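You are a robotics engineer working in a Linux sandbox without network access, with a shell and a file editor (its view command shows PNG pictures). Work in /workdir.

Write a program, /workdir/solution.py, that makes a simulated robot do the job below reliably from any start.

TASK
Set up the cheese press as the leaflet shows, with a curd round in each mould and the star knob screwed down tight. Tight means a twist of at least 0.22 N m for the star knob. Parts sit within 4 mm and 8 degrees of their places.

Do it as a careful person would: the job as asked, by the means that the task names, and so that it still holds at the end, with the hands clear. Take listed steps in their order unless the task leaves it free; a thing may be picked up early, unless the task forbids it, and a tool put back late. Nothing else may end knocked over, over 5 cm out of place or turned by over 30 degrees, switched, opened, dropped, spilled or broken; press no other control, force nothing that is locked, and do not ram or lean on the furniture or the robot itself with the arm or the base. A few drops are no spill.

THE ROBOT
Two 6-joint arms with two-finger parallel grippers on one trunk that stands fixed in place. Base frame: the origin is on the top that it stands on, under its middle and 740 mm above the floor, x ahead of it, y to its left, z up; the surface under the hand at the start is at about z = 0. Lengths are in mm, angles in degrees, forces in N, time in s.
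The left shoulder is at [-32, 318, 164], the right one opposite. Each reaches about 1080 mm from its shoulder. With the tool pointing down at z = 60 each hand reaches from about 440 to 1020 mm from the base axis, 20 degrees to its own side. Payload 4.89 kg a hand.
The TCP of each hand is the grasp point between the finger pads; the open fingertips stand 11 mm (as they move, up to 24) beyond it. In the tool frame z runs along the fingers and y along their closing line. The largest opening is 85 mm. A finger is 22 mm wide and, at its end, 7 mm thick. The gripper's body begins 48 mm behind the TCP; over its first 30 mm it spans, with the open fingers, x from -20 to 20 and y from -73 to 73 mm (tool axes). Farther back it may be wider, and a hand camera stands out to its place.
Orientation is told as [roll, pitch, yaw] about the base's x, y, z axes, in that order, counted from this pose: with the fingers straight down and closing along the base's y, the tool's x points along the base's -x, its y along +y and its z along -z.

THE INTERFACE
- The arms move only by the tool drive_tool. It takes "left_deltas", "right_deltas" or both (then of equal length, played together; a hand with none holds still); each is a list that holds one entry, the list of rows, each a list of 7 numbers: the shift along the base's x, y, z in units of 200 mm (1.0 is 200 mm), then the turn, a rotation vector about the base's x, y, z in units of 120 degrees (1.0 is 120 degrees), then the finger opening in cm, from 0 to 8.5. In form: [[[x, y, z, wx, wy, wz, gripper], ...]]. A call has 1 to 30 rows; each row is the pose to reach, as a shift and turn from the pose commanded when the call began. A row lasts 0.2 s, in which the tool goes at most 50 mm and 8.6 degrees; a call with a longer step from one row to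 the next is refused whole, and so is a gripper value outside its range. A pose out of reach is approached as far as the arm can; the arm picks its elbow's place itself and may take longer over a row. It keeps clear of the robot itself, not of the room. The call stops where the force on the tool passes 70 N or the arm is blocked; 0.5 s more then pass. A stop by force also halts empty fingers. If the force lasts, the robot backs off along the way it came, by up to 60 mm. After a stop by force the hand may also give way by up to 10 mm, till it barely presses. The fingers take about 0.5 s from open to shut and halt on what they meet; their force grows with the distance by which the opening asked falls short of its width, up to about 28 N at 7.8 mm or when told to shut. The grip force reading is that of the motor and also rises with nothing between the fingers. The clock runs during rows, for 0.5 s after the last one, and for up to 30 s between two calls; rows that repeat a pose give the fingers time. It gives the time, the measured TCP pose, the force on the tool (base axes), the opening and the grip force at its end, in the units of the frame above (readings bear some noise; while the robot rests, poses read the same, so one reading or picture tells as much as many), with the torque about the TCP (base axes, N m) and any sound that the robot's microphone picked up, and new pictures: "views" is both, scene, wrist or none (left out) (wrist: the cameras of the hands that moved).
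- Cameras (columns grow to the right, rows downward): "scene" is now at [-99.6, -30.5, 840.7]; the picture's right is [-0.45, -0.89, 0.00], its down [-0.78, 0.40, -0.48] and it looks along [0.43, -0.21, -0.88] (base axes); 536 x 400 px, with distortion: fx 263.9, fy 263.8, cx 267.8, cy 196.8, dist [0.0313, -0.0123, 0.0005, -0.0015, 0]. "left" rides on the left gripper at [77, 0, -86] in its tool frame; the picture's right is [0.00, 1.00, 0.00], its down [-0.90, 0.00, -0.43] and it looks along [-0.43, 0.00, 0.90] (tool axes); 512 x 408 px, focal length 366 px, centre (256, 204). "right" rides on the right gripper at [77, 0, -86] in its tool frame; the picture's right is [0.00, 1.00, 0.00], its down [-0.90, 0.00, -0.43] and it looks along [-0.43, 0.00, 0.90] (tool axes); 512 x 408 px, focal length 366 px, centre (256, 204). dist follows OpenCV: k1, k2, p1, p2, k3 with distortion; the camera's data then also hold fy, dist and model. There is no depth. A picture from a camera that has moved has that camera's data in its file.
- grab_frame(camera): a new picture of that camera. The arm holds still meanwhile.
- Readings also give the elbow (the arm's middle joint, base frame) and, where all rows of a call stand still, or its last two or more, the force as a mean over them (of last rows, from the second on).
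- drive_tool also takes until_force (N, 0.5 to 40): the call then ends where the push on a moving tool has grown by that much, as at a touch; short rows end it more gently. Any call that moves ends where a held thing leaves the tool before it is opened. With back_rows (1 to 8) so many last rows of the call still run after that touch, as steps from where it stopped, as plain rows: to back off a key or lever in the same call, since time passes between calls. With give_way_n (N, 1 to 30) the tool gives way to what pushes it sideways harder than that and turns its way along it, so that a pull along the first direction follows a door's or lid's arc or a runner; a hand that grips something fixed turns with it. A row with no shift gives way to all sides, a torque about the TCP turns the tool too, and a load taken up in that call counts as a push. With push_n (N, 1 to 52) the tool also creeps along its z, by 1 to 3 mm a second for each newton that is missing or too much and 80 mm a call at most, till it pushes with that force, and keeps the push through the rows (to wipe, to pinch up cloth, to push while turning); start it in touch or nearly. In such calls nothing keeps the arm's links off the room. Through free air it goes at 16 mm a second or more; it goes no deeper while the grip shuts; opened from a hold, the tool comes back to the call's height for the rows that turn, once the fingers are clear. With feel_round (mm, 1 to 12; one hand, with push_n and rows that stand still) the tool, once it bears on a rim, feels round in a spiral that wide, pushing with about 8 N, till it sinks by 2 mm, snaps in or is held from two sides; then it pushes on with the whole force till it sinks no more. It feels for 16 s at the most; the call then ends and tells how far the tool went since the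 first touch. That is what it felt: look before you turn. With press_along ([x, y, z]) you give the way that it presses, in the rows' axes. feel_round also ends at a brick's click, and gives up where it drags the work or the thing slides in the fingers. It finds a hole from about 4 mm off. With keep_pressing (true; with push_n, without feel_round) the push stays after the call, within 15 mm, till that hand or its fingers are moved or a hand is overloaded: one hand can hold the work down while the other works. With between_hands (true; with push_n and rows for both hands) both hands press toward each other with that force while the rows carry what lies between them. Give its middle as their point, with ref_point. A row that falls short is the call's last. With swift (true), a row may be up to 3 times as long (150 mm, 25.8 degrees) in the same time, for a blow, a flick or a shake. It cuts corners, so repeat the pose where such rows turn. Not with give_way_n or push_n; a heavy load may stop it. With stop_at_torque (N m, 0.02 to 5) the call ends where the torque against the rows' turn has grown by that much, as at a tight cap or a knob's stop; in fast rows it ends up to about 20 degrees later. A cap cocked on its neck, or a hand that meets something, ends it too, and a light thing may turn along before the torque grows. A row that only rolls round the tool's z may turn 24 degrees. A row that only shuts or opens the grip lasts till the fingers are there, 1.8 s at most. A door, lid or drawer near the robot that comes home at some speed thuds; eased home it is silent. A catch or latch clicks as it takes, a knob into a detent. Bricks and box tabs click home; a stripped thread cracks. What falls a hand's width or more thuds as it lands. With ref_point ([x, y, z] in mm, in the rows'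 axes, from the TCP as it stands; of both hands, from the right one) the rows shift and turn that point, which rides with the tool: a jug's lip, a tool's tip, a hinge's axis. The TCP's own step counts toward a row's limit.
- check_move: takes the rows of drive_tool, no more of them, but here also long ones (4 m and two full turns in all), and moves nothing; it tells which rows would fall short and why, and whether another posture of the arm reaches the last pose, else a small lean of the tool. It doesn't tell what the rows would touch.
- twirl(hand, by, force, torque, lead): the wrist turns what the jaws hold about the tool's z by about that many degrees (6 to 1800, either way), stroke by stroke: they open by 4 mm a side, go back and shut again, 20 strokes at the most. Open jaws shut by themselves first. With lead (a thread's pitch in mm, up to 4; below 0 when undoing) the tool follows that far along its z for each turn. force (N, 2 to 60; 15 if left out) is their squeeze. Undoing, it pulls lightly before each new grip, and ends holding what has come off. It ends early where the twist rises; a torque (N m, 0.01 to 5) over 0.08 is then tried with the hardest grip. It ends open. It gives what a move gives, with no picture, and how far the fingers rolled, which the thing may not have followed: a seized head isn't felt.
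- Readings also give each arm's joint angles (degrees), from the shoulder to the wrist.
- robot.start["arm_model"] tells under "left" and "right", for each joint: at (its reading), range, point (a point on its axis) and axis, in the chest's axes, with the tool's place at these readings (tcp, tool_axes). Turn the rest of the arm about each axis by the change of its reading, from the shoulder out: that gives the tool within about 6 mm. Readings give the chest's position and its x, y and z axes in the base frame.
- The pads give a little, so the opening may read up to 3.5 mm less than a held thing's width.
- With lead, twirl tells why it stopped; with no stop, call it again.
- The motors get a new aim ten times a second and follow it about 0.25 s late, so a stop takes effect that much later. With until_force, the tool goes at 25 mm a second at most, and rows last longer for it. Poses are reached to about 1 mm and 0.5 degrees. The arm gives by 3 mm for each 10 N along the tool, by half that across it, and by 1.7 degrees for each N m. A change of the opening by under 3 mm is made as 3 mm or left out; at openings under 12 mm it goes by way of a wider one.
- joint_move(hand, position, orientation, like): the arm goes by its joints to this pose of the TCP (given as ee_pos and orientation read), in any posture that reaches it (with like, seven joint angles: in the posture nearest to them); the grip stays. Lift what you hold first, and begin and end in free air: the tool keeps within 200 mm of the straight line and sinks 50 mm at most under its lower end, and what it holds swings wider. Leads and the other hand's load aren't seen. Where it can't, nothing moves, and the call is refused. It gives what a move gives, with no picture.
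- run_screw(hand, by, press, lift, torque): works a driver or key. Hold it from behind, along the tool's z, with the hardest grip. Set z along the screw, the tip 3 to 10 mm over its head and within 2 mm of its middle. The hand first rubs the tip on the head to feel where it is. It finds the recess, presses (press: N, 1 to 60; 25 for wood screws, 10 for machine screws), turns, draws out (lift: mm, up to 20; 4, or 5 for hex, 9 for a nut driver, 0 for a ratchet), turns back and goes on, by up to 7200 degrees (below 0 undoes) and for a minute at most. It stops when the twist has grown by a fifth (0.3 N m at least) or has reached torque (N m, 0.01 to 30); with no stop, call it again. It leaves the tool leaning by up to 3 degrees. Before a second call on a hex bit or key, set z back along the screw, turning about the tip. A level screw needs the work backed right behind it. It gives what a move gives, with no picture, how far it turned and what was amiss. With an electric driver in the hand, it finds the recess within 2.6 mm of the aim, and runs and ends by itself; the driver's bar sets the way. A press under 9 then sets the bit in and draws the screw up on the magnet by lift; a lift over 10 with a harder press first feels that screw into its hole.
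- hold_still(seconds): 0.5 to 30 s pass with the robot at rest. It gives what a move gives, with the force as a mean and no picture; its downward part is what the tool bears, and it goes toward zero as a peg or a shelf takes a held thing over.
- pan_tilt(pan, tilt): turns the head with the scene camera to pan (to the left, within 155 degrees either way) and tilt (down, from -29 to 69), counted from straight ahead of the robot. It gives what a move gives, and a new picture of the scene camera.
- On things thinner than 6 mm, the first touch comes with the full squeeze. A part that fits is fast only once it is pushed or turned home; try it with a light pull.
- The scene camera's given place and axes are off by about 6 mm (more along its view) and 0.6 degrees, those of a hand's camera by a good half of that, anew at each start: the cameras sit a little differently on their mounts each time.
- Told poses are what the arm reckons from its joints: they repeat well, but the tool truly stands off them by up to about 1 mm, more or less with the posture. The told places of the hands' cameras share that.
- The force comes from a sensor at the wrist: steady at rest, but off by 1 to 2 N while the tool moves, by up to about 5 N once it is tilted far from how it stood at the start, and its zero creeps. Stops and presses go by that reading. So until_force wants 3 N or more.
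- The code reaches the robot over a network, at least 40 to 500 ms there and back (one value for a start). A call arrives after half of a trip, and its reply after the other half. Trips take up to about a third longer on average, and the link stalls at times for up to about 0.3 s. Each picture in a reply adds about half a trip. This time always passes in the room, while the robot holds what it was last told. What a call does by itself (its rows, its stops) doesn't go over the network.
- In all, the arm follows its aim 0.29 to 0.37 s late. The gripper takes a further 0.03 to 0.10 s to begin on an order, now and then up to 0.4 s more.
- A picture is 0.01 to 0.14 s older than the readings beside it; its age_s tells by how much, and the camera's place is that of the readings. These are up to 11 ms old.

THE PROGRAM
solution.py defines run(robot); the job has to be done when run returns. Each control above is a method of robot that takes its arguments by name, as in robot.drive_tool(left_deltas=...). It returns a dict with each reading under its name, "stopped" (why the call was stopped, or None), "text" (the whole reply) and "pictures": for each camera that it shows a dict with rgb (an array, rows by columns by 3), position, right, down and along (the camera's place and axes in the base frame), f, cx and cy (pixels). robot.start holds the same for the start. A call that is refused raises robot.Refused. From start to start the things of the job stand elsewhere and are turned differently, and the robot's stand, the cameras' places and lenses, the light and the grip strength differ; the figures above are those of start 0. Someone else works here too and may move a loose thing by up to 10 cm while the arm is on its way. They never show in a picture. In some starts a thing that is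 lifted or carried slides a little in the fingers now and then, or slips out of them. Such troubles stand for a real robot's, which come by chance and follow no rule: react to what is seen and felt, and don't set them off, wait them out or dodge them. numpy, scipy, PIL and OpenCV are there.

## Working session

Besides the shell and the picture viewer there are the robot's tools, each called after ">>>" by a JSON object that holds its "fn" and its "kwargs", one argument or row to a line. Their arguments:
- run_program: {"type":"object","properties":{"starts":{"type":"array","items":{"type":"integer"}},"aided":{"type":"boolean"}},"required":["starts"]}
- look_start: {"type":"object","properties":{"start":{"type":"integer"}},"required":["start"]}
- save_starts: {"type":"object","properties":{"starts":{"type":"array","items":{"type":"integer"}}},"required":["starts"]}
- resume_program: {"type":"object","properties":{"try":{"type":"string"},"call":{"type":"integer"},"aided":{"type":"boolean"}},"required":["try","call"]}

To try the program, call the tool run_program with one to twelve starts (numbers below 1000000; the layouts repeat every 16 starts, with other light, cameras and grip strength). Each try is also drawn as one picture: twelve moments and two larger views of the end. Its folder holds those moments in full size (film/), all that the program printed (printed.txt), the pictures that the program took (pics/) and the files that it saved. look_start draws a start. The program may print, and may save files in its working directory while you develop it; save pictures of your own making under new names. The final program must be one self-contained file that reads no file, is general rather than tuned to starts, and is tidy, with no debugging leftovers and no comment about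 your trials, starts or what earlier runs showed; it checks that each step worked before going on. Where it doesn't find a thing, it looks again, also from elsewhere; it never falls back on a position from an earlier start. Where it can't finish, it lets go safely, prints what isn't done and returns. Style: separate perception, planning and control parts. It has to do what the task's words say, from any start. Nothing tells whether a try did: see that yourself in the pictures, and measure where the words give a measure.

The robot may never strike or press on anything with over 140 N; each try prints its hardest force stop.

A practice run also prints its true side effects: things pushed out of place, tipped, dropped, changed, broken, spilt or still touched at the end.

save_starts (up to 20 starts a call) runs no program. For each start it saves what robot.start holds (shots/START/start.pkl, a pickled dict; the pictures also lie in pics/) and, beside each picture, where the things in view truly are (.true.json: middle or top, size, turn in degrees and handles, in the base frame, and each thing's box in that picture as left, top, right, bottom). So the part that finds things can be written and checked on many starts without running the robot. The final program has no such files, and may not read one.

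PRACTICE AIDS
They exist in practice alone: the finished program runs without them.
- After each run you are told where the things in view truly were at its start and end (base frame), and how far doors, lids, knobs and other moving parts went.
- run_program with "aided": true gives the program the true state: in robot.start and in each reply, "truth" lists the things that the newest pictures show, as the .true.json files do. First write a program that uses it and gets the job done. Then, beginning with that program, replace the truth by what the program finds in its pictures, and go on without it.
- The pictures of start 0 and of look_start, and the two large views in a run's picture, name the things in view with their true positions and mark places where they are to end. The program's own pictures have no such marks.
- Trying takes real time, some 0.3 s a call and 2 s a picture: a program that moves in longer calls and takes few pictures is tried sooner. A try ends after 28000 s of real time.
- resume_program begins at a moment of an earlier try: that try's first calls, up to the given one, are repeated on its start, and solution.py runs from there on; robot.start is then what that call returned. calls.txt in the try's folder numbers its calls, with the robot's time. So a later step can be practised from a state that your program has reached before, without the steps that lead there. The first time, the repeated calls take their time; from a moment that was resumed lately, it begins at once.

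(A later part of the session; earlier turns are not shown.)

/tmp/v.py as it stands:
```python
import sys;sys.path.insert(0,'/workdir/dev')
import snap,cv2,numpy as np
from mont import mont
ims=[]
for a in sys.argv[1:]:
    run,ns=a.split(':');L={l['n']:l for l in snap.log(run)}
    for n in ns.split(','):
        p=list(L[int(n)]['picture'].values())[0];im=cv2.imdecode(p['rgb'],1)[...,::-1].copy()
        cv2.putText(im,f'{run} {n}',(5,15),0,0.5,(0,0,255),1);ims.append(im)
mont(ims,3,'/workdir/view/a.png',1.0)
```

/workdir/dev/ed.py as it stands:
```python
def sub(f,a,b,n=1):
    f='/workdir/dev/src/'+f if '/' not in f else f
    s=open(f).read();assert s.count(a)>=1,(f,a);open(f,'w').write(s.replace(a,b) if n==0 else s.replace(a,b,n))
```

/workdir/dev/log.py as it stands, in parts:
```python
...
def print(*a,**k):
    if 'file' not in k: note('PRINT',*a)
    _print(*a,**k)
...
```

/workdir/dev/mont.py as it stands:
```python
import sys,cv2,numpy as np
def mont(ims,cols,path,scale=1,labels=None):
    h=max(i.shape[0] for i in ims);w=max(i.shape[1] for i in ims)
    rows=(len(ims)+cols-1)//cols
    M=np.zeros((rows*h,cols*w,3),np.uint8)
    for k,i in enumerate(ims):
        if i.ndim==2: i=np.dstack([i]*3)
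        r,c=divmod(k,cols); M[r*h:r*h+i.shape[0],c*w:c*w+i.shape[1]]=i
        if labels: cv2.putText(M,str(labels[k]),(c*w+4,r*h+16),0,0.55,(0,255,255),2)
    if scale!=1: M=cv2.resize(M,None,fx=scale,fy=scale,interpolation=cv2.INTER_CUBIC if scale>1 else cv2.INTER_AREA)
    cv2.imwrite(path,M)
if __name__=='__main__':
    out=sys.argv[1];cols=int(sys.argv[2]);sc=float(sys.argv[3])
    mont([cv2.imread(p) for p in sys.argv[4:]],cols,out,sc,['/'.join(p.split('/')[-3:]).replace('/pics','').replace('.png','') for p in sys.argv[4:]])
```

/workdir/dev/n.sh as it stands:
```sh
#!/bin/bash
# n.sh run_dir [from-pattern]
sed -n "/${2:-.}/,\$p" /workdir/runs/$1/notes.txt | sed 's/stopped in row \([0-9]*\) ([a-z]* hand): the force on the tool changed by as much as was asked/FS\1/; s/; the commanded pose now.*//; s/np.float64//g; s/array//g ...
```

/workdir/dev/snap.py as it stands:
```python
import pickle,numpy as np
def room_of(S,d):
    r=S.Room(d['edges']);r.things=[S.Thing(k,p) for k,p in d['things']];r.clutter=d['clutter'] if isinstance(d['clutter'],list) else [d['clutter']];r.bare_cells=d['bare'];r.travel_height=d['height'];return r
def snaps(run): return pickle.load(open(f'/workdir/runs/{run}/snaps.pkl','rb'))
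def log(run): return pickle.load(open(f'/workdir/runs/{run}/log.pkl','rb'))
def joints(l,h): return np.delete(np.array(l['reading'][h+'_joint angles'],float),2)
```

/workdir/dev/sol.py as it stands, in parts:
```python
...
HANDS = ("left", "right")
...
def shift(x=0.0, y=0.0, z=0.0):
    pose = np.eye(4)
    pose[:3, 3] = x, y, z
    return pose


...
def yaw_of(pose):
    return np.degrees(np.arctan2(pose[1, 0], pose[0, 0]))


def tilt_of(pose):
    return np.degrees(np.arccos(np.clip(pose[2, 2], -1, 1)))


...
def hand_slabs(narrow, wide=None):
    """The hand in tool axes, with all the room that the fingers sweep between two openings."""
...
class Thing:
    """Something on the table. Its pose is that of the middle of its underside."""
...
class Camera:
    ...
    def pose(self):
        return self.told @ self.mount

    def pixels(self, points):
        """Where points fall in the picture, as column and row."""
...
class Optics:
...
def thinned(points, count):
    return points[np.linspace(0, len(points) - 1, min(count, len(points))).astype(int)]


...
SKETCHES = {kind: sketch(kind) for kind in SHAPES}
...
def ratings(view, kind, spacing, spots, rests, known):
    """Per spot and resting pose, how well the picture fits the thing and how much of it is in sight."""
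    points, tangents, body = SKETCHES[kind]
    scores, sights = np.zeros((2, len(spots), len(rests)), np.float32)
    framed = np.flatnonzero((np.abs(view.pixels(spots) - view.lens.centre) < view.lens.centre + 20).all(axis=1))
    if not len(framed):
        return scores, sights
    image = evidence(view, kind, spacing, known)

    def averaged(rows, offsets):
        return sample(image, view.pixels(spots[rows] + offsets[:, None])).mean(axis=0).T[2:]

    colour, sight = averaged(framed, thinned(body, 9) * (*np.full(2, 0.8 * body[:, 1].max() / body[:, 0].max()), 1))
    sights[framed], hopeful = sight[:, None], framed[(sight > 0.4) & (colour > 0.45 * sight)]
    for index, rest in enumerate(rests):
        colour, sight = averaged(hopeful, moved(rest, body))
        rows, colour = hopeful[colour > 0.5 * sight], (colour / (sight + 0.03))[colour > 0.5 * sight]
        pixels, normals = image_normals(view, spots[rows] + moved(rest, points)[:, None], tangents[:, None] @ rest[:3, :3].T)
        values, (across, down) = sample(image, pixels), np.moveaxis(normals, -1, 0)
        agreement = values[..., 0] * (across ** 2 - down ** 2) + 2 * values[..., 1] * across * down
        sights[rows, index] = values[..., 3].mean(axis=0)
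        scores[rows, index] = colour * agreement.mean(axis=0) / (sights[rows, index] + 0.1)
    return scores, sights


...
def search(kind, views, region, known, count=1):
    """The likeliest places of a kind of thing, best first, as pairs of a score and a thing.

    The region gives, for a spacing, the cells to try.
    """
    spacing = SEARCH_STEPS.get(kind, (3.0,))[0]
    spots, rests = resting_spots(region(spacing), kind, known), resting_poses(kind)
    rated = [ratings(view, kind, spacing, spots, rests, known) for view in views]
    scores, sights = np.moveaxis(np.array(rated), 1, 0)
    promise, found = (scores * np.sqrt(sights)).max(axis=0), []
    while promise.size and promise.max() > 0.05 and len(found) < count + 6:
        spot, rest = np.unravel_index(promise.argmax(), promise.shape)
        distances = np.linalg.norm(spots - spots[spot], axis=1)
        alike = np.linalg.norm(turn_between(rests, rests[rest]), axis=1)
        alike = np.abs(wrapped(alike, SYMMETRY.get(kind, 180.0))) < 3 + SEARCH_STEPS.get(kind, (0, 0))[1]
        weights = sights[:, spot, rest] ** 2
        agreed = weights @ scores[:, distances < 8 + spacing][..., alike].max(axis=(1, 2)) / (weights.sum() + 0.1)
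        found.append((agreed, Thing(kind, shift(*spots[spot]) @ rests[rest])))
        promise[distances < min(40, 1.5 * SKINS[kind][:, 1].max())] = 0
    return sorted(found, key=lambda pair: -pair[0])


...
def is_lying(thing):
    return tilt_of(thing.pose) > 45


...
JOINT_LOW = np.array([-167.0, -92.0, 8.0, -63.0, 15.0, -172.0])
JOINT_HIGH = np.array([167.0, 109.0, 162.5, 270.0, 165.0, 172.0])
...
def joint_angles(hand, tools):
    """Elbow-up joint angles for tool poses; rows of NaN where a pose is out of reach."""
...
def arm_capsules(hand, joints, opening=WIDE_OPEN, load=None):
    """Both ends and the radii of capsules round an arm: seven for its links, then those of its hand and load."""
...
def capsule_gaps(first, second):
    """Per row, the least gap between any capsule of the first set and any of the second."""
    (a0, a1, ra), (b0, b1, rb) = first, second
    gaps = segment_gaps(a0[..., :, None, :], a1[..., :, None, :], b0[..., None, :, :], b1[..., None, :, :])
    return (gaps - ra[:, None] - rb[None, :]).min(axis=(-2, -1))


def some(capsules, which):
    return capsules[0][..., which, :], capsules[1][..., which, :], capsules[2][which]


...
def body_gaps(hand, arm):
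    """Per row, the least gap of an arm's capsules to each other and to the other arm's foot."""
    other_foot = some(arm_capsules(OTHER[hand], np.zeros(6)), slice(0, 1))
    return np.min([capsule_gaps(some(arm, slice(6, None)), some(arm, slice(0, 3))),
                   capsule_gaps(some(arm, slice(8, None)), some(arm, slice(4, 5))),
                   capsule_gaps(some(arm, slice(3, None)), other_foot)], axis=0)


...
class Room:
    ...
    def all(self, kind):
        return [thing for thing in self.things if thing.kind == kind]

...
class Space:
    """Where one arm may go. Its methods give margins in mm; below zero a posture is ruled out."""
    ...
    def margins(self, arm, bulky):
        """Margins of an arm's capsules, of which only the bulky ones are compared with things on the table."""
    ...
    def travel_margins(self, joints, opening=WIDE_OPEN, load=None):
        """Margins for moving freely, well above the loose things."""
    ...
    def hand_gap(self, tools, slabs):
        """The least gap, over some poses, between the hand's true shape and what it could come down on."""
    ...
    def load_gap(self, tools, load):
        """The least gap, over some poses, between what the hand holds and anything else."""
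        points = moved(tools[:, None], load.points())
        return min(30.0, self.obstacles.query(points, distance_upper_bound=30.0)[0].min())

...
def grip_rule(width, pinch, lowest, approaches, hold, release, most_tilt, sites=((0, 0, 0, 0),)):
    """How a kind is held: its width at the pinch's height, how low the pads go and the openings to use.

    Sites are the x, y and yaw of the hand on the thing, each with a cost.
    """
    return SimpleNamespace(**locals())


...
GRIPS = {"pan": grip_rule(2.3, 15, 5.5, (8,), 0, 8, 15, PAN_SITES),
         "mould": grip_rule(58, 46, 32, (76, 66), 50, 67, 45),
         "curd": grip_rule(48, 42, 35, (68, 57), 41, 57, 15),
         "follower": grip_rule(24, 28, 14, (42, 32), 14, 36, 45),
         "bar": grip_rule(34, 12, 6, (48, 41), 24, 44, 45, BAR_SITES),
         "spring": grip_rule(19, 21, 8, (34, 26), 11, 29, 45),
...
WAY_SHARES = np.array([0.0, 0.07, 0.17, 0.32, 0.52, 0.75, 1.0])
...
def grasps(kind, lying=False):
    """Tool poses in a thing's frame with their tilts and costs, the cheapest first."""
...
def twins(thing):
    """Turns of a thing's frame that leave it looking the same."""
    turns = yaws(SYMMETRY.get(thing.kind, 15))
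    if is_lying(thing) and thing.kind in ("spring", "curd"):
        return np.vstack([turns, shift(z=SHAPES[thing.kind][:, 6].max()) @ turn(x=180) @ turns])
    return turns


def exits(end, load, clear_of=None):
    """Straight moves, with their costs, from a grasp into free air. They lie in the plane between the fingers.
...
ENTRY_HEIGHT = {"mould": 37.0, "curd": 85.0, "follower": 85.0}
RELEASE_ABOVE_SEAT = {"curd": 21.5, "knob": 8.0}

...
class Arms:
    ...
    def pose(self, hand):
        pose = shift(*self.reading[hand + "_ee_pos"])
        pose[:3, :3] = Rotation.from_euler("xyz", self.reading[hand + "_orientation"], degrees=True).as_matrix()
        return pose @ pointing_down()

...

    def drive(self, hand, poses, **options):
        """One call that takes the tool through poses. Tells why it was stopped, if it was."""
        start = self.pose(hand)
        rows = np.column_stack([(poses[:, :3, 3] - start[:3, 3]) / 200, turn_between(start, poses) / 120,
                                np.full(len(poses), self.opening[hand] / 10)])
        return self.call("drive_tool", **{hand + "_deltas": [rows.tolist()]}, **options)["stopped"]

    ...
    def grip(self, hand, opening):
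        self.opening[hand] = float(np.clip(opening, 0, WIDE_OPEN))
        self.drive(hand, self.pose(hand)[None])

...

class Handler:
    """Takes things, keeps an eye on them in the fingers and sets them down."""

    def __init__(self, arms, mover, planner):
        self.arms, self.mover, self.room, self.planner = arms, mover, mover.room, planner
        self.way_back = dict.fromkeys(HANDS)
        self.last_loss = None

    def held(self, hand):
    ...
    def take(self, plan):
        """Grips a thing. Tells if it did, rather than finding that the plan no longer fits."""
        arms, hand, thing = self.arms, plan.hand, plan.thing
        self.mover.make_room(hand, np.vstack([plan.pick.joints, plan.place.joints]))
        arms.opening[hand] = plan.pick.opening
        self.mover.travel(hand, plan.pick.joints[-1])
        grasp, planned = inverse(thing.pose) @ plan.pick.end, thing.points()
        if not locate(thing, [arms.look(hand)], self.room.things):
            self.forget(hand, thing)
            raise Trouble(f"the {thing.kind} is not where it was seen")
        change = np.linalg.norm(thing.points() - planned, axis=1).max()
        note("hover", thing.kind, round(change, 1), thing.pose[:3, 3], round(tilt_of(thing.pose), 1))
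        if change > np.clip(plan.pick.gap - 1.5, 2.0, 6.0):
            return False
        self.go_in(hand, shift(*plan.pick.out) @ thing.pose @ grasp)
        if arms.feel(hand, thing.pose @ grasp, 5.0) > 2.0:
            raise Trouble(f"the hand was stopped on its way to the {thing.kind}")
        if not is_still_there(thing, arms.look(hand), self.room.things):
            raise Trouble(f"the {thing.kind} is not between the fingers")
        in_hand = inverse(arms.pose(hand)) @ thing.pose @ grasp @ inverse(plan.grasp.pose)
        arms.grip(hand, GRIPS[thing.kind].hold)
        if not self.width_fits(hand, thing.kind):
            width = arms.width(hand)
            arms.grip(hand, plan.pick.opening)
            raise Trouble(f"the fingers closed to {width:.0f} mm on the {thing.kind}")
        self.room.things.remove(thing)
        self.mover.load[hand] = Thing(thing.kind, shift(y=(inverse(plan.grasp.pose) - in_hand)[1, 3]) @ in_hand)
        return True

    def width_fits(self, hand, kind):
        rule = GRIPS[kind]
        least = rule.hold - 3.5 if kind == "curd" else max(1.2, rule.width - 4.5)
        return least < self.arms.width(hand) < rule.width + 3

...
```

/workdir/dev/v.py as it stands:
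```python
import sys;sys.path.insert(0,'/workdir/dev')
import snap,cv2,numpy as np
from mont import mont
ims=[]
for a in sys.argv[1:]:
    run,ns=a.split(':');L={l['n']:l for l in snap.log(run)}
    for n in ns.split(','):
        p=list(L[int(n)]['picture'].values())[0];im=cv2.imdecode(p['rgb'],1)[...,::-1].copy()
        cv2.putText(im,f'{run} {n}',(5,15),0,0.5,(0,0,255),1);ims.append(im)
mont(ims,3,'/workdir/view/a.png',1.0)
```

```bash
cd /workdir/dev; python3 - <<'E'
from ed import sub
sub('14_search.py','''    rated = [ratings(view, kind, spacing, spots, rests, known) for view in views]
    scores, sights = np.moveaxis(np.array(rated), 1, 0)
    promise, found = (scores * np.sqrt(sights)).max(axis=0), []
''','''    scores, sights = np.zeros((2, len(views), len(spots), len(rests)), np.float16)
    promise, found = np.zeros(scores.shape[1:], np.float32), []
    for index, view in enumerate(views):
        rows, score, sight = ratings(view, kind, spacing, spots, rests, known)
        scores[index, rows], sights[index, rows] = score, sight
        promise[rows] = np.maximum(promise[rows], score * np.sqrt(sight))
''')
sub('14_search.py','''        weights = sights[:, spot, rest] ** 2
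''','''        weights = sights[:, spot, rest].astype(float) ** 2
''')
sub('14_search.py','''    """Per spot and resting pose, how well the picture fits the thing and how much of it is in sight."""
    points, tangents, body = SKETCHES[kind]
    scores, sights = np.zeros((2, len(spots), len(rests)), np.float32)
    framed = np.flatnonzero((np.abs(view.pixels(spots) - view.lens.centre) < view.lens.centre + 20).all(axis=1))
    if not len(framed):
        return scores, sights
''','''    """The spots in a picture and, per spot and resting pose, how well the thing fits and how much of it is in sight."""
    points, tangents, body = SKETCHES[kind]
    framed = np.flatnonzero((np.abs(view.pixels(spots) - view.lens.centre) < view.lens.centre + 20).all(axis=1))
    spots, (scores, sights) = spots[framed], np.zeros((2, len(framed), len(rests)), np.float32)
    if not len(framed):
        return framed, scores, sights
''')
sub('14_search.py','''    colour, sight = averaged(framed, thinned(body, 9) * (*np.full(2, 0.8 * body[:, 1].max() / body[:, 0].max()), 1))
    sights[framed], hopeful = sight[:, None], framed[(sight > 0.4) & (colour > 0.45 * sight)]
''','''    core = thinned(body, 9) * (*np.full(2, 0.8 * body[:, 1].max() / body[:, 0].max()), 1)
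    colour, sight = averaged(slice(None), core)
    sights[:], hopeful = sight[:, None], np.flatnonzero((sight > 0.4) & (colour > 0.45 * sight))
''')
sub('14_search.py','''    return scores, sights


def resting_spots''','''    return framed, scores, sights


def resting_spots''')
sub('30_grasp.py','''grip_rule(48, 42, 35, (68, 57), 41, 57, 15)''','''grip_rule(48, 42, 36, (68, 57), 43.5, 57, 15)''')
sub('32_press.py','"curd": 21.5','"curd": 20.5')
sub('40_control.py','''    def drive(self''','''    def squeeze(self, hand):
        return self.reading[hand + "_grasp_force"]

    def drive(self''')
sub('55_handle.py','''        arms.grip(hand, GRIPS[thing.kind].hold)
        if not self.width''','''        self.close_on(hand, thing.kind)
        if not self.width''')
sub('55_handle.py','''    def width_fits(self, hand, kind):
        rule = GRIPS[kind]
        least = rule.hold - 3.5 if kind == "curd" else max(1.2, rule.width - 4.5)
''','''    def close_on(self, hand, kind):
        """Closes the fingers on a thing. A curd is squeezed in the smallest steps, and no harder than it takes."""
        hold = GRIPS[kind].hold
        for opening in hold + 3.0 * np.arange(3, -3, -1) if kind == "curd" else [hold]:
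            self.arms.grip(hand, opening)
            if opening <= hold and self.arms.squeeze(hand) > CURD_SQUEEZE:
                return

    def width_fits(self, hand, kind):
        rule = GRIPS[kind]
        least = rule.hold - 8 if kind == "curd" else max(1.2, rule.width - 4.5)
''')
sub('55_handle.py','''class Handler:''','''CURD_SQUEEZE = 1.2


class Handler:''')
E
python3 build.py -o sol.py; python3 t14.py 021_start9 | tail -13; cat t9.py
```

```text
   peak 85 leaflet 361 MB 13.4
   peak 67 base 361 MB 17.1
   peak 66 pan 361 MB 19.3
   peak 63 board 361 MB 20.6
   peak 59 slate 361 MB 21.8
   peak 84 bar 377 MB 23.2
   peak 29 mould 377 MB 24.2
   peak 29 follower 377 MB 25.3
   peak 29 curd 377 MB 26.1
   peak 43 knob 377 MB 28.4
   peak 43 washer 377 MB 30.7
   peak 70 spring 377 MB 34.5
stock 377 MB 34.5
import sol as S,numpy as np,sys,time
for k in dir(S): globals()[k]=getattr(S,k)
exec(open('aid_truth.py').read());exec(open('aid.py').read())
def bare(room):
    st=np.arange(-1290.,1291,30);c=S.lattice(st,st);c=c[room.within_edges(c).min(1)>20]
    return c[np.min([np.linalg.norm(c-FOOT[h][:2],axis=1) for h in HANDS],0)>130]
def desc(p): return f"{p.hand[0].upper()}{p.grasp.tilt or ''}"+(f"c{p.grasp.cost:.0f}" if p.thing.kind in('pan','bar') else '')+f"[{p.pick.gap:.0f}{'s' if p.pick.opening!=GRIPS[p.thing.kind].approaches[0] else ''};{p.place.gap:.0f};{p.merit:.0f}]"
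def sim(room):
    room.bare_cells=bare(room);press=Press();press.base=room.all('base')[0];pl=Planner(room);out=[]
    post={h:folded([40 if h=='left' else 0],[0])[0] for h in HANDS}
    for kind in STEPS:
        loose=[t for t in room.all(kind) if t not in press.parts.values()];d=kind[:3]+':'
        if not loose: out.append(d+'absent');press.parts[kind,press.sides(kind)[0]]=Thing(kind,press.seat(kind,press.sides(kind)[0]));continue
        for _ in range(3):
            P=[p for t in loose for side in press.sides(kind) for p in [pl.direct(t,press.goal(kind,side),post)] if p]
            if P:
                p=max(P,key=lambda p:p.merit);d+=desc(p);t,side=p.thing,p.goal.side;break
            side=press.sides(kind)[0];t=loose[0]
            p=pl.staged(t,press.goal(kind,side),post)
            if not p: d+='FAIL';break
            d+=desc(p)+'>';t.pose=p.place.end@inverse(p.grasp.pose)
        t.pose=press.seat(kind,side);press.parts[kind,side]=t;out.append(d)
    return out
if __name__=='__main__' or True:
  for s in map(int,sys.argv[1:]):
    t0=time.time();out=sim(layout_room(s));print(s,f'{time.time()-t0:.0f}s',' '.join(out),flush=True)
```

```bash
cd /workdir/dev; export OMP_NUM_THREADS=1 OPENBLAS_NUM_THREADS=1; cat aid.py; python3 t9.py 9; cat > t15.py <<'E'
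import sol as S,numpy as np,snap,sys
from sol import *
np.set_printoptions(precision=1,suppress=True,linewidth=200)
S.note=lambda *a:None
run,n,kind=sys.argv[1],int(sys.argv[2]),sys.argv[3]
sn=snap.snaps(run);d=sn[max(k for k in sn if k<=n)];room=snap.room_of(S,d)
L=[l for l in snap.log(run) if l['n']<=n][-1]
placed=[room.things[i] for i in d['parts'].values()]
room.things=[Thing(k,p) for k,p in L['things']]
t=[t for t in room.all(kind) if all(np.linalg.norm(t.middle-p.middle)>5 for p in placed)][0]
print(t.pose,tilt_of(t.pose),[(o.kind,o.middle) for o in room.things if np.linalg.norm(o.middle-t.middle)<200],[h.mean(0) for h in room.clutter])
for hand in HANDS:
  space=Space(room,hand,[t])
  for g in grasps(kind,is_lying(t)):
    load=Thing(kind,inverse(g.pose));ends=t.pose@twins(t)@g.pose
    level = (np.abs(ends[:, 2, 1]) < 0.25) & (ends[:, 2, 2] < -0.65)
    ways=[(e,o) for e in ends[level] for o,c in exits(e,load)]
    if not ways: print(hand,g.tilt,'none level');continue
    tools=np.array([[shift(*(s*o))@e for s in WAY_SHARES] for e,o in ways])
    J=joint_angles(hand,tools).reshape(len(ways),-1,6)
    ok0=np.isfinite(J[:,0]).all(1).sum()
    rows=np.flatnonzero(((J>JOINT_LOW+3)&(J<JOINT_HIGH-3)).all(axis=(1,2)))
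    if not len(rows): print(hand,g.tilt,g.cost,len(ways),'reach end',ok0,'all',0);continue
    m=space.margins(arm_capsules(hand,J[rows].reshape(-1,6)),slice(1,7)).reshape(len(rows),-1).min(1)
    tm=space.travel_margins(J[rows,-1],GRIPS[kind].approaches[0],load)
    gaps=np.array([space.hand_gap(tools[r],hand_slabs(GRIPS[kind].width,GRIPS[kind].approaches[-1])) for r in rows])
    lg=np.array([space.load_gap(tools[r,1:],load) for r in rows])
    b=np.argmax(np.minimum(np.minimum(m,gaps),30+2*tm))
    print(hand,g.tilt,g.cost,len(ways),'reach end',ok0,'all',len(rows),'best: margin',m[b].round(),'travel',tm[b].round(),'gap',gaps[b].round(1),'load',lg[b].round(1),'max',m.max().round(),gaps.max().round())
E
python3 t15.py 021_start9 172 curd; python3 t15.py 021_start7 900 bar;  python3 t15.py 021_start27 900 pan
```

```text
import pickle,time
KIND={'drip pan':'pan','cheese mould':'mould','curd round':'curd','wooden follower':'follower','press bar':'bar','press spring':'spring','thrust washer':'washer','star knob':'knob','cheese slate':'slate','leaflet':'leaflet','drying board':'board','press base':'base'}
LOG=[]
def logged(arms,tag,extra=None):
    o=arms.reading
    LOG.append(dict(tag=tag,extra=extra,reading={k:o[k] for k in o if k not in('pictures','text','arm_model')},picture={c:dict(p,rgb=cv2.imencode('.png',p['rgb'])[1]) for c,p in o['pictures'].items()}))
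def savelog(): pickle.dump(LOG,open('log.pkl','wb'))
def note(*a):
    with open('notes.txt','a') as f: print(*a,file=f)
def layout_room(s):
    room=Room(np.array(LAYOUTS[s]['edges']));room.travel_height=LOW_TRAVEL;room.clutter=[]
    for k,x,y,z,yaw,tilt,foot in LAYOUTS[s]['things']:
        if k in SKINS:
            pose=standing(x,y,0 if tilt else foot,yaw)
            if tilt==90: pose=standing(x,y,9.7,yaw+90)@turn(y=90)@shift(z=-14.5)
            elif tilt: pose=standing(x,y,z-23,yaw)
            room.things.append(Thing(k,pose))
        else: room.clutter.append(skin([disc(65,0,135,x,y)],12))
    return room
def which_layout(robot):
    T=robot.start['truth']
    return max(LAYOUTS,key=lambda s:sum(any(np.hypot(t['centre'][0]-u[1],t['centre'][1]-u[2])<3 for u in LAYOUTS[s]['things']) for t in T))
def aided_start(robot):
    arms=Arms(robot);room=layout_room(which_layout(robot));mover=Mover(arms,room)
    for h in HANDS:
        p=arms.pose(h);p[2,3]=max(p[2,3],340);arms.line(h,p)
    return arms,room,mover
9 4s pan:Lc0[30;7;61] mou:L[30;9;66] mou:L[30;9;61] cur:R[30;20;71] cur:L[8;20;44] fol:L[30;16;74] fol:L[30;19;73] bar:Lc0[30;8;62] spr:R[30;5;52] was:L[30;9;67] kno:R[14;18;71]
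[[   1.    -0.    -0.2  206.4]
 [  -0.     1.    -0.1 -431.1]
 [   0.2    0.1    1.     5.5]
 [   0.     0.     0.     1. ]] 12.189106780706883 [('slate', array([ 257.5, -441.1,    4.1])), ('curd', array([ 201.7, -432.6,   28. ]))] [array([215.2, 593.7,  79. ])]
left 0 0.0 96 reach end 92 all 71 best: margin -22.0 travel 3.0 gap 30.0 load 5.5 max -22.0 30.0
left -15 9.0 96 reach end 64 all 52 best: margin -2.0 travel 12.0 gap 30.0 load 4.9 max -2.0 30.0
left 15 9.0 96 reach end 60 all 48 best: margin -13.0 travel 12.0 gap 30.0 load 5.3 max -13.0 30.0
right 0 0.0 96 reach end 0 all 0
right -15 9.0 96 reach end 32 all 17 best: margin -74.0 travel 9.0 gap 30.0 load 5.4 max -74.0 30.0
right 15 9.0 96 reach end 32 all 17 best: margin -74.0 travel 9.0 gap 30.0 load 5.4 max -74.0 30.0
[[  -0.7   -0.7    0.   313.2]
 [   0.7   -0.7    0.  -128.8]
 [   0.     0.     1.    -0.2]
 [   0.     0.     0.     1. ]] 0.07697064238708295 [('base', array([ 271. , -224.6,   89.9])), ('washer', array([415.6, -94.8,   4.4])), ('pan', array([ 271.5, -226.2,   35.9])), ('mould', array([ 307.9, -259.8,   56.2])), ('mould', array([ 233. , -187.3,   56.1])), ('curd', array([ 307.9, -260.7,   54.9])), ('curd', array([ 232.5, -187.2,   54.9])), ('follower', array([ 308. , -259.7,  103.9])), ('follower', array([ 234.1, -187.7,  103.9])), ('bar', array([ 313.2, -128.8,    7.8]))] [array([208.7, 592.8,  72.5])]
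left 0 0.0 6 reach end 3 all 3 best: margin 30.0 travel 12.0 gap -2.3 load 12.9 max 30.0 -2.0
left -15 9.0 8 reach end 4 all 4 best: margin 30.0 travel 12.0 gap -2.3 load 12.9 max 30.0 -2.0
left 15 9.0 8 reach end 4 all 4 best: margin 30.0 travel 12.0 gap -2.5 load 12.9 max 30.0 -2.0
left 0 14.0 6 reach end 3 all 3 best: margin 30.0 travel 12.0 gap -1.4 load 12.9 max 30.0 -1.0
left -30 18.0 8 reach end 4 all 4 best: margin 30.0 travel 12.0 gap -2.1 load 12.9 max 30.0 -2.0
left 30 18.0 8 reach end 4 all 4 best: margin 30.0 travel 9.0 gap -2.5 load 12.9 max 30.0 -2.0
left -15 23.0 8 reach end 4 all 4 best: margin 30.0 travel 12.0 gap -1.4 load 12.9 max 30.0 -1.0
left 15 23.0 8 reach end 4 all 4 best: margin 30.0 travel 12.0 gap -1.6 load 12.9 max 30.0 -2.0
left 0 24.0 6 reach end 3 all 3 best: margin 30.0 travel 12.0 gap -0.5 load 12.9 max 30.0 -0.0
left -45 27.0 8 reach end 4 all 4 best: margin 30.0 travel 12.0 gap -1.9 load 12.9 max 30.0 -2.0
left 45 27.0 8 reach end 4 all 2 best: margin 30.0 travel 12.0 gap -3.9 load 12.9 max 30.0 -4.0
left 0 28.0 6 reach end 3 all 3 best: margin 30.0 travel 12.0 gap -4.3 load 12.9 max 30.0 -4.0
left -30 32.0 8 reach end 4 all 4 best: margin 30.0 travel 12.0 gap -1.2 load 12.9 max 30.0 -1.0
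left 30 32.0 8 reach end 4 all 4 best: margin 30.0 travel 12.0 gap -1.8 load 12.9 max 30.0 -2.0
left -15 33.0 8 reach end 4 all 4 best: margin 30.0 travel 12.0 gap -0.3 load 12.9 max 30.0 -0.0
left 15 33.0 8 reach end 4 all 4 best: margin 30.0 travel 12.0 gap -0.5 load 12.9 max 30.0 -0.0
left -15 37.0 8 reach end 4 all 4 best: margin 30.0 travel 10.0 gap -4.2 load 12.9 max 30.0 -4.0
left 15 37.0 8 reach end 4 all 4 best: margin 30.0 travel 12.0 gap -4.3 load 12.9 max 30.0 -4.0
left -45 41.0 8 reach end 4 all 4 best: margin 30.0 travel 12.0 gap -1.0 load 12.9 max 30.0 -1.0
left 45 41.0 8 reach end 4 all 4 best: margin 30.0 travel 8.0 gap -1.9 load 12.9 max 30.0 -2.0
left -30 42.0 8 reach end 4 all 4 best: margin 30.0 travel 12.0 gap -0.3 load 12.9 max 30.0 -0.0
left 30 42.0 8 reach end 4 all 4 best: margin 30.0 travel 12.0 gap -0.6 load 12.9 max 30.0 -1.0
left -30 46.0 8 reach end 4 all 4 best: margin 30.0 travel 12.0 gap -4.2 load 12.9 max 30.0 -4.0
left 30 46.0 8 reach end 4 all 3 best: margin 30.0 travel 12.0 gap -4.5 load 12.9 max 30.0 -5.0
left -45 51.0 8 reach end 4 all 4 best: margin 30.0 travel 12.0 gap -0.1 load 12.9 max 30.0 -0.0
left 45 51.0 8 reach end 4 all 4 best: margin 30.0 travel 12.0 gap -0.8 load 12.9 max 30.0 -1.0
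left -45 55.0 8 reach end 4 all 4 best: margin 30.0 travel 12.0 gap -4.0 load 12.9 max 30.0 -4.0
left 45 55.0 8 reach end 4 all 2 best: margin 30.0 travel 12.0 gap -4.7 load 12.9 max 30.0 -5.0
right 0 0.0 6 reach end 6 all 6 best: margin 30.0 travel 12.0 gap -2.3 load 12.9 max 30.0 -2.0
right -15 9.0 8 reach end 8 all 8 best: margin 30.0 travel 12.0 gap -2.3 load 12.9 max 30.0 -2.0
right 15 9.0 8 reach end 8 all 8 best: margin 30.0 travel 12.0 gap -2.3 load 12.9 max 30.0 -2.0
right 0 14.0 6 reach end 6 all 6 best: margin 30.0 travel 12.0 gap -1.4 load 12.9 max 30.0 -1.0
right -30 18.0 8 reach end 8 all 8 best: margin 18.0 travel 12.0 gap -2.1 load 12.9 max 30.0 -2.0
right 30 18.0 8 reach end 8 all 8 best: margin 18.0 travel 12.0 gap -2.1 load 12.9 max 30.0 -2.0
right -15 23.0 8 reach end 8 all 8 best: margin 30.0 travel 12.0 gap -1.4 load 12.9 max 30.0 -1.0
right 15 23.0 8 reach end 8 all 8 best: margin 30.0 travel 12.0 gap -1.6 load 12.9 max 30.0 -2.0
right 0 24.0 6 reach end 6 all 6 best: margin 30.0 travel 12.0 gap -0.5 load 12.9 max 30.0 -0.0
right -45 27.0 8 reach end 8 all 8 best: margin 27.0 travel 12.0 gap -1.9 load 12.9 max 30.0 -2.0
right 45 27.0 8 reach end 8 all 8 best: margin 11.0 travel 11.0 gap -1.9 load 12.9 max 30.0 -2.0
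right 0 28.0 6 reach end 6 all 6 best: margin 30.0 travel 12.0 gap -0.5 load 12.9 max 30.0 -0.0
right -30 32.0 8 reach end 8 all 8 best: margin 30.0 travel 12.0 gap -1.2 load 12.9 max 30.0 -1.0
right 30 32.0 8 reach end 8 all 8 best: margin 30.0 travel 12.0 gap -1.8 load 12.9 max 30.0 -2.0
right -15 33.0 8 reach end 8 all 8 best: margin 30.0 travel 12.0 gap -0.3 load 12.9 max 30.0 -0.0
right 15 33.0 8 reach end 8 all 8 best: margin 30.0 travel 12.0 gap -0.5 load 12.9 max 30.0 -0.0
right -15 37.0 8 reach end 8 all 8 best: margin 30.0 travel 12.0 gap -0.5 load 12.9 max 30.0 -0.0
right 15 37.0 8 reach end 8 all 8 best: margin 30.0 travel 12.0 gap -0.3 load 12.9 max 30.0 -0.0
right -45 41.0 8 reach end 8 all 8 best: margin 26.0 travel 12.0 gap -1.0 load 12.9 max 30.0 -1.0
right 45 41.0 8 reach end 8 all 8 best: margin 30.0 travel 8.0 gap -1.9 load 12.9 max 30.0 -2.0
right -30 42.0 8 reach end 8 all 8 best: margin 30.0 travel 12.0 gap -0.3 load 12.9 max 30.0 -0.0
right 30 42.0 8 reach end 8 all 8 best: margin 30.0 travel 12.0 gap -0.6 load 12.9 max 30.0 -1.0
right -30 46.0 8 reach end 8 all 8 best: margin 30.0 travel 12.0 gap -0.6 load 12.9 max 30.0 -1.0
right 30 46.0 8 reach end 8 all 8 best: margin 30.0 travel 12.0 gap -0.3 load 12.9 max 30.0 -0.0
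right -45 51.0 8 reach end 8 all 8 best: margin 26.0 travel 12.0 gap -0.1 load 12.9 max 30.0 -0.0
right 45 51.0 8 reach end 8 all 8 best: margin 28.0 travel 12.0 gap -0.8 load 12.9 max 28.0 -1.0
right -45 55.0 8 reach end 8 all 8 best: margin 28.0 travel 12.0 gap -0.8 load 12.9 max 28.0 -1.0
right 45 55.0 8 reach end 8 all 8 best: margin 6.0 travel 6.0 gap -0.1 load 12.9 max 30.0 -0.0
[[ -0.9  -0.3  -0.   77.3]
 [  0.3  -0.9   0.  144.6]
 [ -0.    0.    1.    0. ]
 [  0.    0.    0.    1. ]] 0.001483251547081496 [('base', array([185.7,   0.7,  90.3])), ('pan', array([ 77.3, 144.6,  12. ]))] [array([ 744.4, -619.8,  111.5]), array([723.6, 633.5,  98.5])]
left 0 0.0 6 reach end 6 all 6 best: margin 19.0 travel 12.0 gap 27.0 load 0.2 max 19.0 27.0
left 0 0.0 6 reach end 6 all 3 best: margin 30.0 travel 12.0 gap -0.5 load 0.2 max 30.0 -0.0
left 0 8.0 6 reach end 6 all 3 best: margin 30.0 travel 12.0 gap -0.5 load 0.2 max 30.0 -0.0
left 0 8.0 6 reach end 6 all 6 best: margin 19.0 travel 12.0 gap 27.0 load 0.2 max 19.0 27.0
left -15 9.0 8 reach end 8 all 8 best: margin 30.0 travel -1.0 gap 23.2 load 0.2 max 30.0 23.0
left -15 9.0 8 reach end 4 all 4 best: margin 30.0 travel 12.0 gap -0.5 load 0.2 max 30.0 -0.0
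left 15 9.0 8 reach end 4 all 4 best: margin 9.0 travel 12.0 gap 6.8 load 0.2 max 12.0 7.0
left 15 9.0 8 reach end 8 all 8 best: margin 9.0 travel 12.0 gap 30.0 load 0.2 max 19.0 30.0
left -15 17.0 8 reach end 8 all 8 best: margin 30.0 travel 12.0 gap 30.0 load 0.2 max 30.0 30.0
left -15 17.0 8 reach end 4 all 4 best: margin 9.0 travel 12.0 gap 6.8 load 0.2 max 12.0 7.0
left 15 17.0 8 reach end 4 all 4 best: margin 30.0 travel 12.0 gap -0.5 load 0.2 max 30.0 -0.0
left 15 17.0 8 reach end 8 all 8 best: margin 30.0 travel -1.0 gap 23.2 load 0.2 max 30.0 23.0
left 0 25.0 6 reach end 6 all 6 best: margin 30.0 travel 12.0 gap -4.9 load 0.2 max 30.0 30.0
left 0 25.0 6 reach end 6 all 6 best: margin 30.0 travel 12.0 gap -4.9 load 0.2 max 30.0 30.0
left -15 34.0 8 reach end 8 all 8 best: margin 22.0 travel 12.0 gap 24.6 load 0.2 max 30.0 25.0
left -15 34.0 8 reach end 4 all 4 best: margin 30.0 travel 12.0 gap -4.9 load 0.2 max 30.0 -5.0
left 15 34.0 8 reach end 4 all 4 best: margin 30.0 travel 12.0 gap -4.9 load 0.2 max 30.0 -5.0
left 15 34.0 8 reach end 8 all 8 best: margin 29.0 travel 12.0 gap 30.0 load 0.2 max 30.0 30.0
right 0 0.0 6 reach end 6 all 6 best: margin 30.0 travel 12.0 gap 27.0 load 0.2 max 30.0 27.0
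right 0 0.0 6 reach end 6 all 6 best: margin 30.0 travel 12.0 gap 30.0 load 0.2 max 30.0 30.0
right 0 8.0 6 reach end 6 all 6 best: margin 30.0 travel 12.0 gap 30.0 load 0.2 max 30.0 30.0
right 0 8.0 6 reach end 6 all 6 best: margin 30.0 travel 12.0 gap 27.0 load 0.2 max 30.0 27.0
right -15 9.0 8 reach end 8 all 8 best: margin 30.0 travel 12.0 gap 23.2 load 0.2 max 30.0 23.0
right -15 9.0 8 reach end 8 all 8 best: margin 30.0 travel 12.0 gap 30.0 load 0.2 max 30.0 30.0
right 15 9.0 8 reach end 8 all 8 best: margin 30.0 travel 12.0 gap 30.0 load 0.2 max 30.0 30.0
right 15 9.0 8 reach end 8 all 8 best: margin 30.0 travel 12.0 gap 30.0 load 0.2 max 30.0 30.0
right -15 17.0 8 reach end 8 all 8 best: margin 30.0 travel 12.0 gap 30.0 load 0.2 max 30.0 30.0
right -15 17.0 8 reach end 8 all 8 best: margin 30.0 travel 12.0 gap 30.0 load 0.2 max 30.0 30.0
right 15 17.0 8 reach end 8 all 8 best: margin 30.0 travel 12.0 gap 30.0 load 0.2 max 30.0 30.0
right 15 17.0 8 reach end 8 all 8 best: margin 30.0 travel 12.0 gap 23.2 load 0.2 max 30.0 23.0
right 0 25.0 6 reach end 3 all 3 best: margin -6.0 travel 4.0 gap 30.0 load 0.2 max -6.0 30.0
right 0 25.0 6 reach end 6 all 6 best: margin 30.0 travel 12.0 gap -4.9 load 0.2 max 30.0 30.0
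right -15 34.0 8 reach end 4 all 4 best: margin -60.0 travel -18.0 gap 24.6 load 0.5 max -60.0 25.0
right -15 34.0 8 reach end 8 all 6 best: margin 30.0 travel 12.0 gap 30.0 load 0.2 max 30.0 30.0
right 15 34.0 8 reach end 8 all 4 best: margin 30.0 travel 12.0 gap 30.0 load 0.2 max 30.0 30.0
right 15 34.0 8 reach end 8 all 8 best: margin 30.0 travel 12.0 gap -4.9 load 0.2 max 30.0 30.0
```

```bash
cd /workdir/dev; ./n.sh 021_start7 "STEP bar" 190 | head -16; ./n.sh 021_start27 "STEP pan" 190 | head -34
```

```text
224@505 STEP bar
224@505 plan bar right 0 0 3 37
226@509 locate bar [[0.92, 0.92]]
226@509 hover bar 1.8 [316.9 -122.9 1. ] 0.0
229@515 down 0.91 [-0.4 -0.1 0.1]
230@516 grip {} z 30.7 F [-0.5, -0.7, 1.4] T [-0.08, -0.15, 0.0] w 33.9 27.3 
232@518 held [0.83, 0.75] 2 0.83 [0.4 0. -0.1] [0. -0.1 -0. ] 33.9
233@520 play {} z 236.2 F [-0.6, -0.3, -0.2] T [0.01, -0.05, 0.0] w 24.3 0.1 stopped in row 5 (right hand): the held thing left the tool; the commanded pose is now the measured one 
233@520 PRINT Setback: the right arm was stopped: stopped in row 5 (right hand): the held thing left the tool; the commanded pose is now the measured one.
234@520 held [0.2, 0.1] 16 0.2 [0.3 -0.3 0. ] [-0. -0. -0.6] 24.3
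235@522 grip {} z 236.1 F [-0.4, -0.1, 0.1] T [0.0, -0.04, 0.0] w 44.4 0.1 
235@522 PRINT Setback: the bar has slipped out of the fingers.
236@522 placed 1 0.3 [0.6 -0. 0.1] [0. 0. 1.4] [0.44]
236@522 rest right [0. -5. 40. 35. 90. 68.8] -81
245@545 placed 3 0.33 [0.5 0.2 0.3] [-0.4 -0.6 -0.2] [0.42, 0.43, 0.49]
245@545 rest left [0. -5. 40. 35. 90. 118.] -99
76@181 STEP pan
76@181 plan pan right 0 0 30 54
76@181 rest left [64. -22. 62. 40. 90. 111.1] -62
79@191 locate pan [[0.88, 0.88]]
79@191 hover pan 3.7 [60.3 250.4 -0.4] 0.0
82@198 down 0.8 [0. -0.1 0.9]
83@199 grip {} z 30.0 F [-0.4, -0.5, 3.3] T [0.02, -0.1, -0.05] w 2.8 27.5 
84@201 play {} z 152.6 F [-0.2, -0.2, 0.0] T [0.01, -0.02, -0.02] w 0.0 25.5 stopped in row 7 (right hand): the held thing left the tool; the commanded pose is now the measured one 
84@201 PRINT Setback: the right arm was stopped: stopped in row 7 (right hand): the held thing left the tool; the commanded pose is now the measured one.
86@202 held [0.2, 0.09] 16 0.2 [0.1 0.5 -0. ] [0. -0. -0.7] 0.0
87@204 grip {} z 152.4 F [-0.2, -0.2, 0.3] T [0.02, -0.03, -0.02] w 8.1 0.0 
87@204 PRINT Setback: the pan has slipped out of the fingers.
94@219 find 150.0 right 3 []
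94@219 plan pan right 0 0 28 58
97@227 locate pan [[0.89, 0.89]]
97@227 hover pan 3.4 [65.7 204.7 -0.1] 0.0
100@235 down 0.88 [-0. -0.1 1. ]
101@236 grip {} z 30.1 F [0.7, 0.4, 0.5] T [0.01, 0.08, -0.04] w 2.8 27.8 
102@238 play {} z 152.6 F [0.0, -0.2, 0.3] T [0.03, 0.0, -0.01] w 0.0 26.0 stopped in row 7 (right hand): the held thing left the tool; the commanded pose is now the measured one 
102@238 PRINT Setback: the right arm was stopped: stopped in row 7 (right hand): the held thing left the tool; the commanded pose is now the measured one.
104@239 held [0.19, 0.08] 16 0.19 [0.1 0.9 0. ] [-0. 0. -1.1] 0.0
105@241 grip {} z 152.5 F [-0.1, 0.0, 0.0] T [0.0, -0.01, -0.01] w 8.1 0.1 
105@241 PRINT Setback: the pan has slipped out of the fingers.
114@256 find 150.0 right 4 []
114@256 plan pan left -15 0 2 -2
114@256 rest right [0. -5. 40. 35. 90. 32.3] -70
117@268 locate pan [[0.47, 0.47], [0.76, 0.6]]
117@268 hover pan 11.5 [84. 150.3 0.2] 0.0
117@268 plan pan left -15 0 2 20
119@275 locate pan [[0.62, 0.62]]
119@275 hover pan 9.6 [82.3 146.4 0.3] 0.0
119@275 plan pan left -15 0 2 35
122@285 locate pan [[0.49, 0.49], [0.73, 0.52]]
122@285 hover pan 22.4 [62.4 151.4 0. ] 0.0
```

```bash
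cd /workdir/dev; python3 - <<'E'
import snap
for r,a,b in (('021_start7',225,275),('021_start27',78,135)):
    print(r,[(l['n'],l['tag'][:6]) for l in snap.log(r) if a<=l['n']<=b])
E
sed -i 's/\[...,::-1\].copy()/[...,::-1].copy()/' v.py; python3 v.py 021_start7:226,232,234,245 021_start27:82,86,104,117,119
```

```text
021_start7 [(226, 'take'), (229, 'take'), (232, 'check_'), (234, 'check_'), (236, 'confir'), (240, 'view_f'), (242, 'view_f'), (245, 'view_f'), (248, 'view_f'), (250, 'view_f'), (252, 'view_f'), (254, 'take'), (257, 'view_f'), (260, 'view_f'), (262, 'view_f'), (264, 'view_f'), (266, 'view_f'), (269, 'view_f'), (271, 'view_f'), (274, 'view_f')]
021_start27 [(79, 'take'), (82, 'take'), (86, 'check_'), (89, 'view_f'), (91, 'view_f'), (94, 'view_f'), (97, 'take'), (100, 'take'), (104, 'check_'), (107, 'view_f'), (109, 'view_f'), (111, 'view_f'), (114, 'view_f'), (117, 'take'), (119, 'take'), (122, 'take'), (127, 'take'), (130, 'take'), (134, 'view_f')]
```

View /workdir/view/a.png

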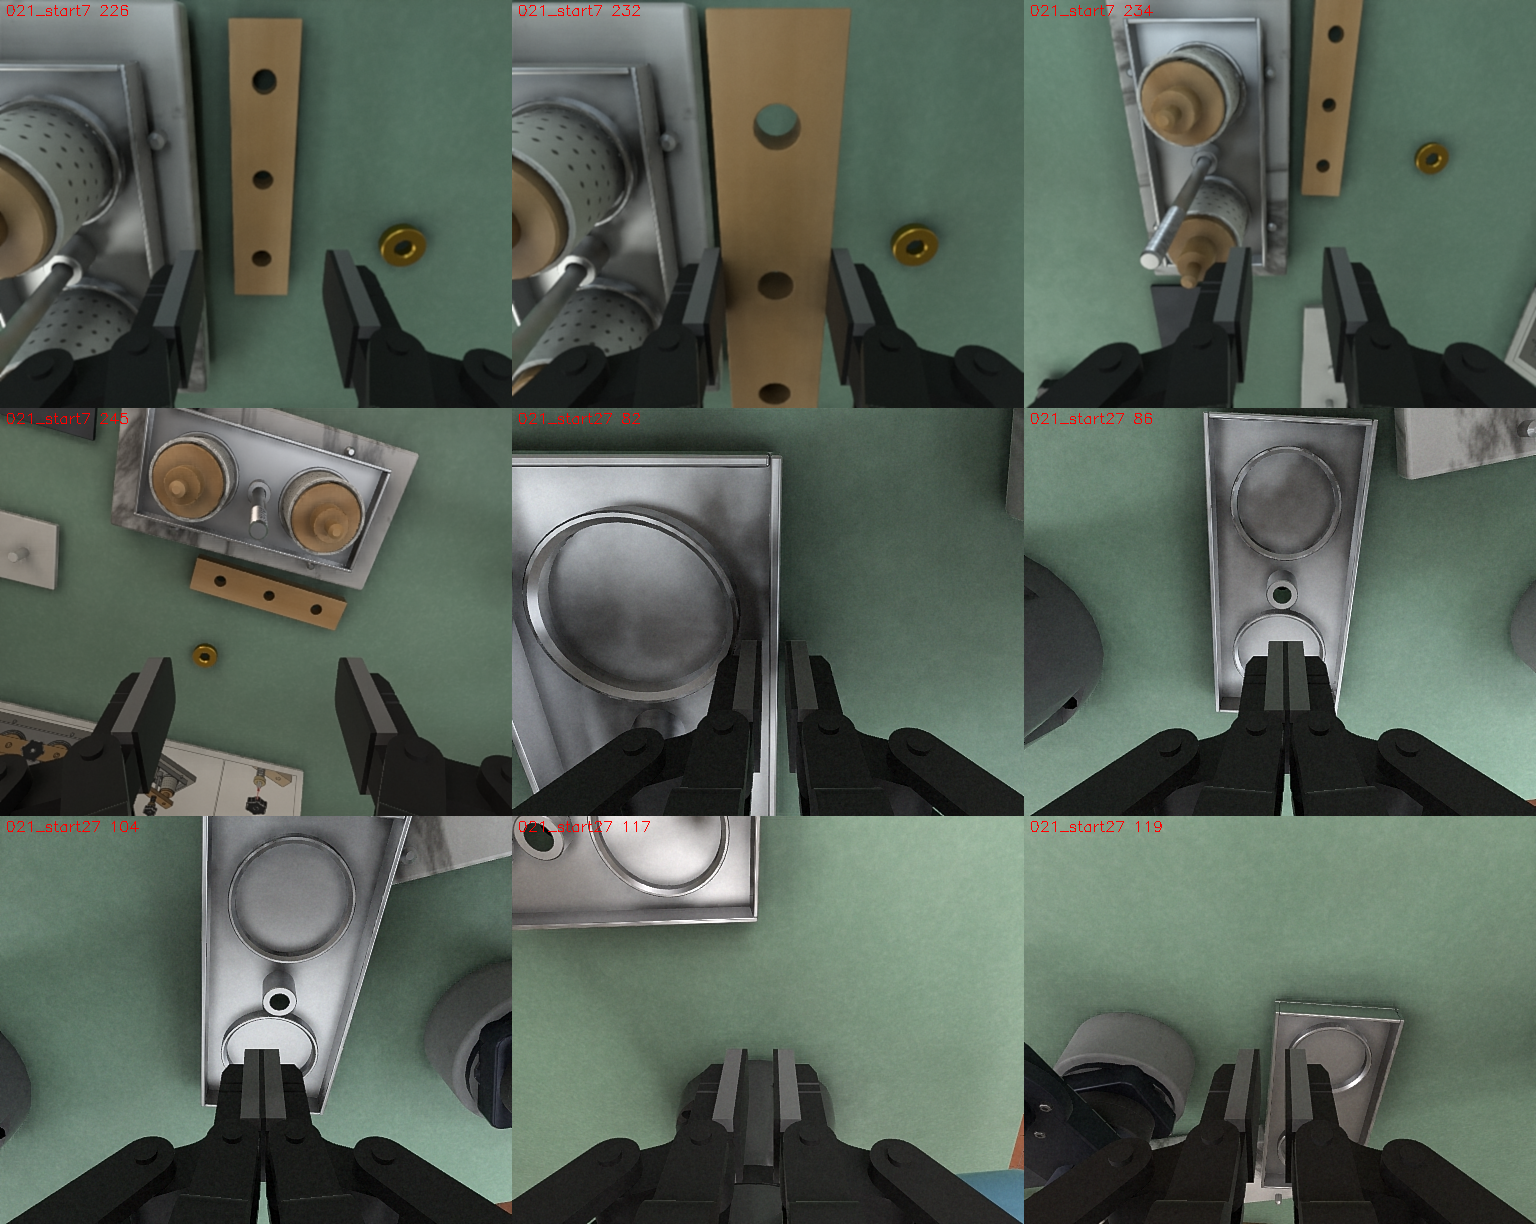

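```bash
cd /workdir/dev; export OMP_NUM_THREADS=1 OPENBLAS_NUM_THREADS=1; cat > /tmp/t.py <<'E'
import sys;sys.argv=['','021_start9','172','curd']
exec(open('t15.py').read().split('for hand in HANDS')[0])
hand='left';space=Space(room,hand,[t])
for g in grasps(kind):
  for e in t.pose@twins(t)@g.pose:
    J=joint_angles(hand,np.array([shift(z=z)@e for z in(0,30,60)]))
    if not np.isfinite(J).all(): continue
    arm=arm_capsules(hand,J);foot=some(arm_capsules('right',np.zeros(6)),slice(0,1))
    per=[capsule_gaps(some(arm,slice(i,i+1)),foot).min() for i in range(3,13)]
    r=[body_gaps(hand,arm).min()-22,capsule_gaps(some(arm,slice(2,None)),MAST_CAPSULES).min()-14]
    if min(r)>-25: print(g.tilt,round(yaw_of(e)),J[0],np.round(r),np.argmin(per)+3,round(min(per)))
E
PYTHONPATH=. python3 /tmp/t.py | head -40
```

```text
Traceback (most recent call last):
  File "/tmp/t.py", line 2, in <module>
    exec(open('t15.py').read().split('for hand in HANDS')[0])
    ~~~~^^^^^^^^^^^^^^^^^^^^^^^^^^^^^^^^^^^^^^^^^^^^^^^^^^^^^
  File "<string>", line 1, in <module>
  File "/workdir/dev/sol.py", line 6, in <module>
    import cv2
ModuleNotFoundError: No module named 'cv2'
```

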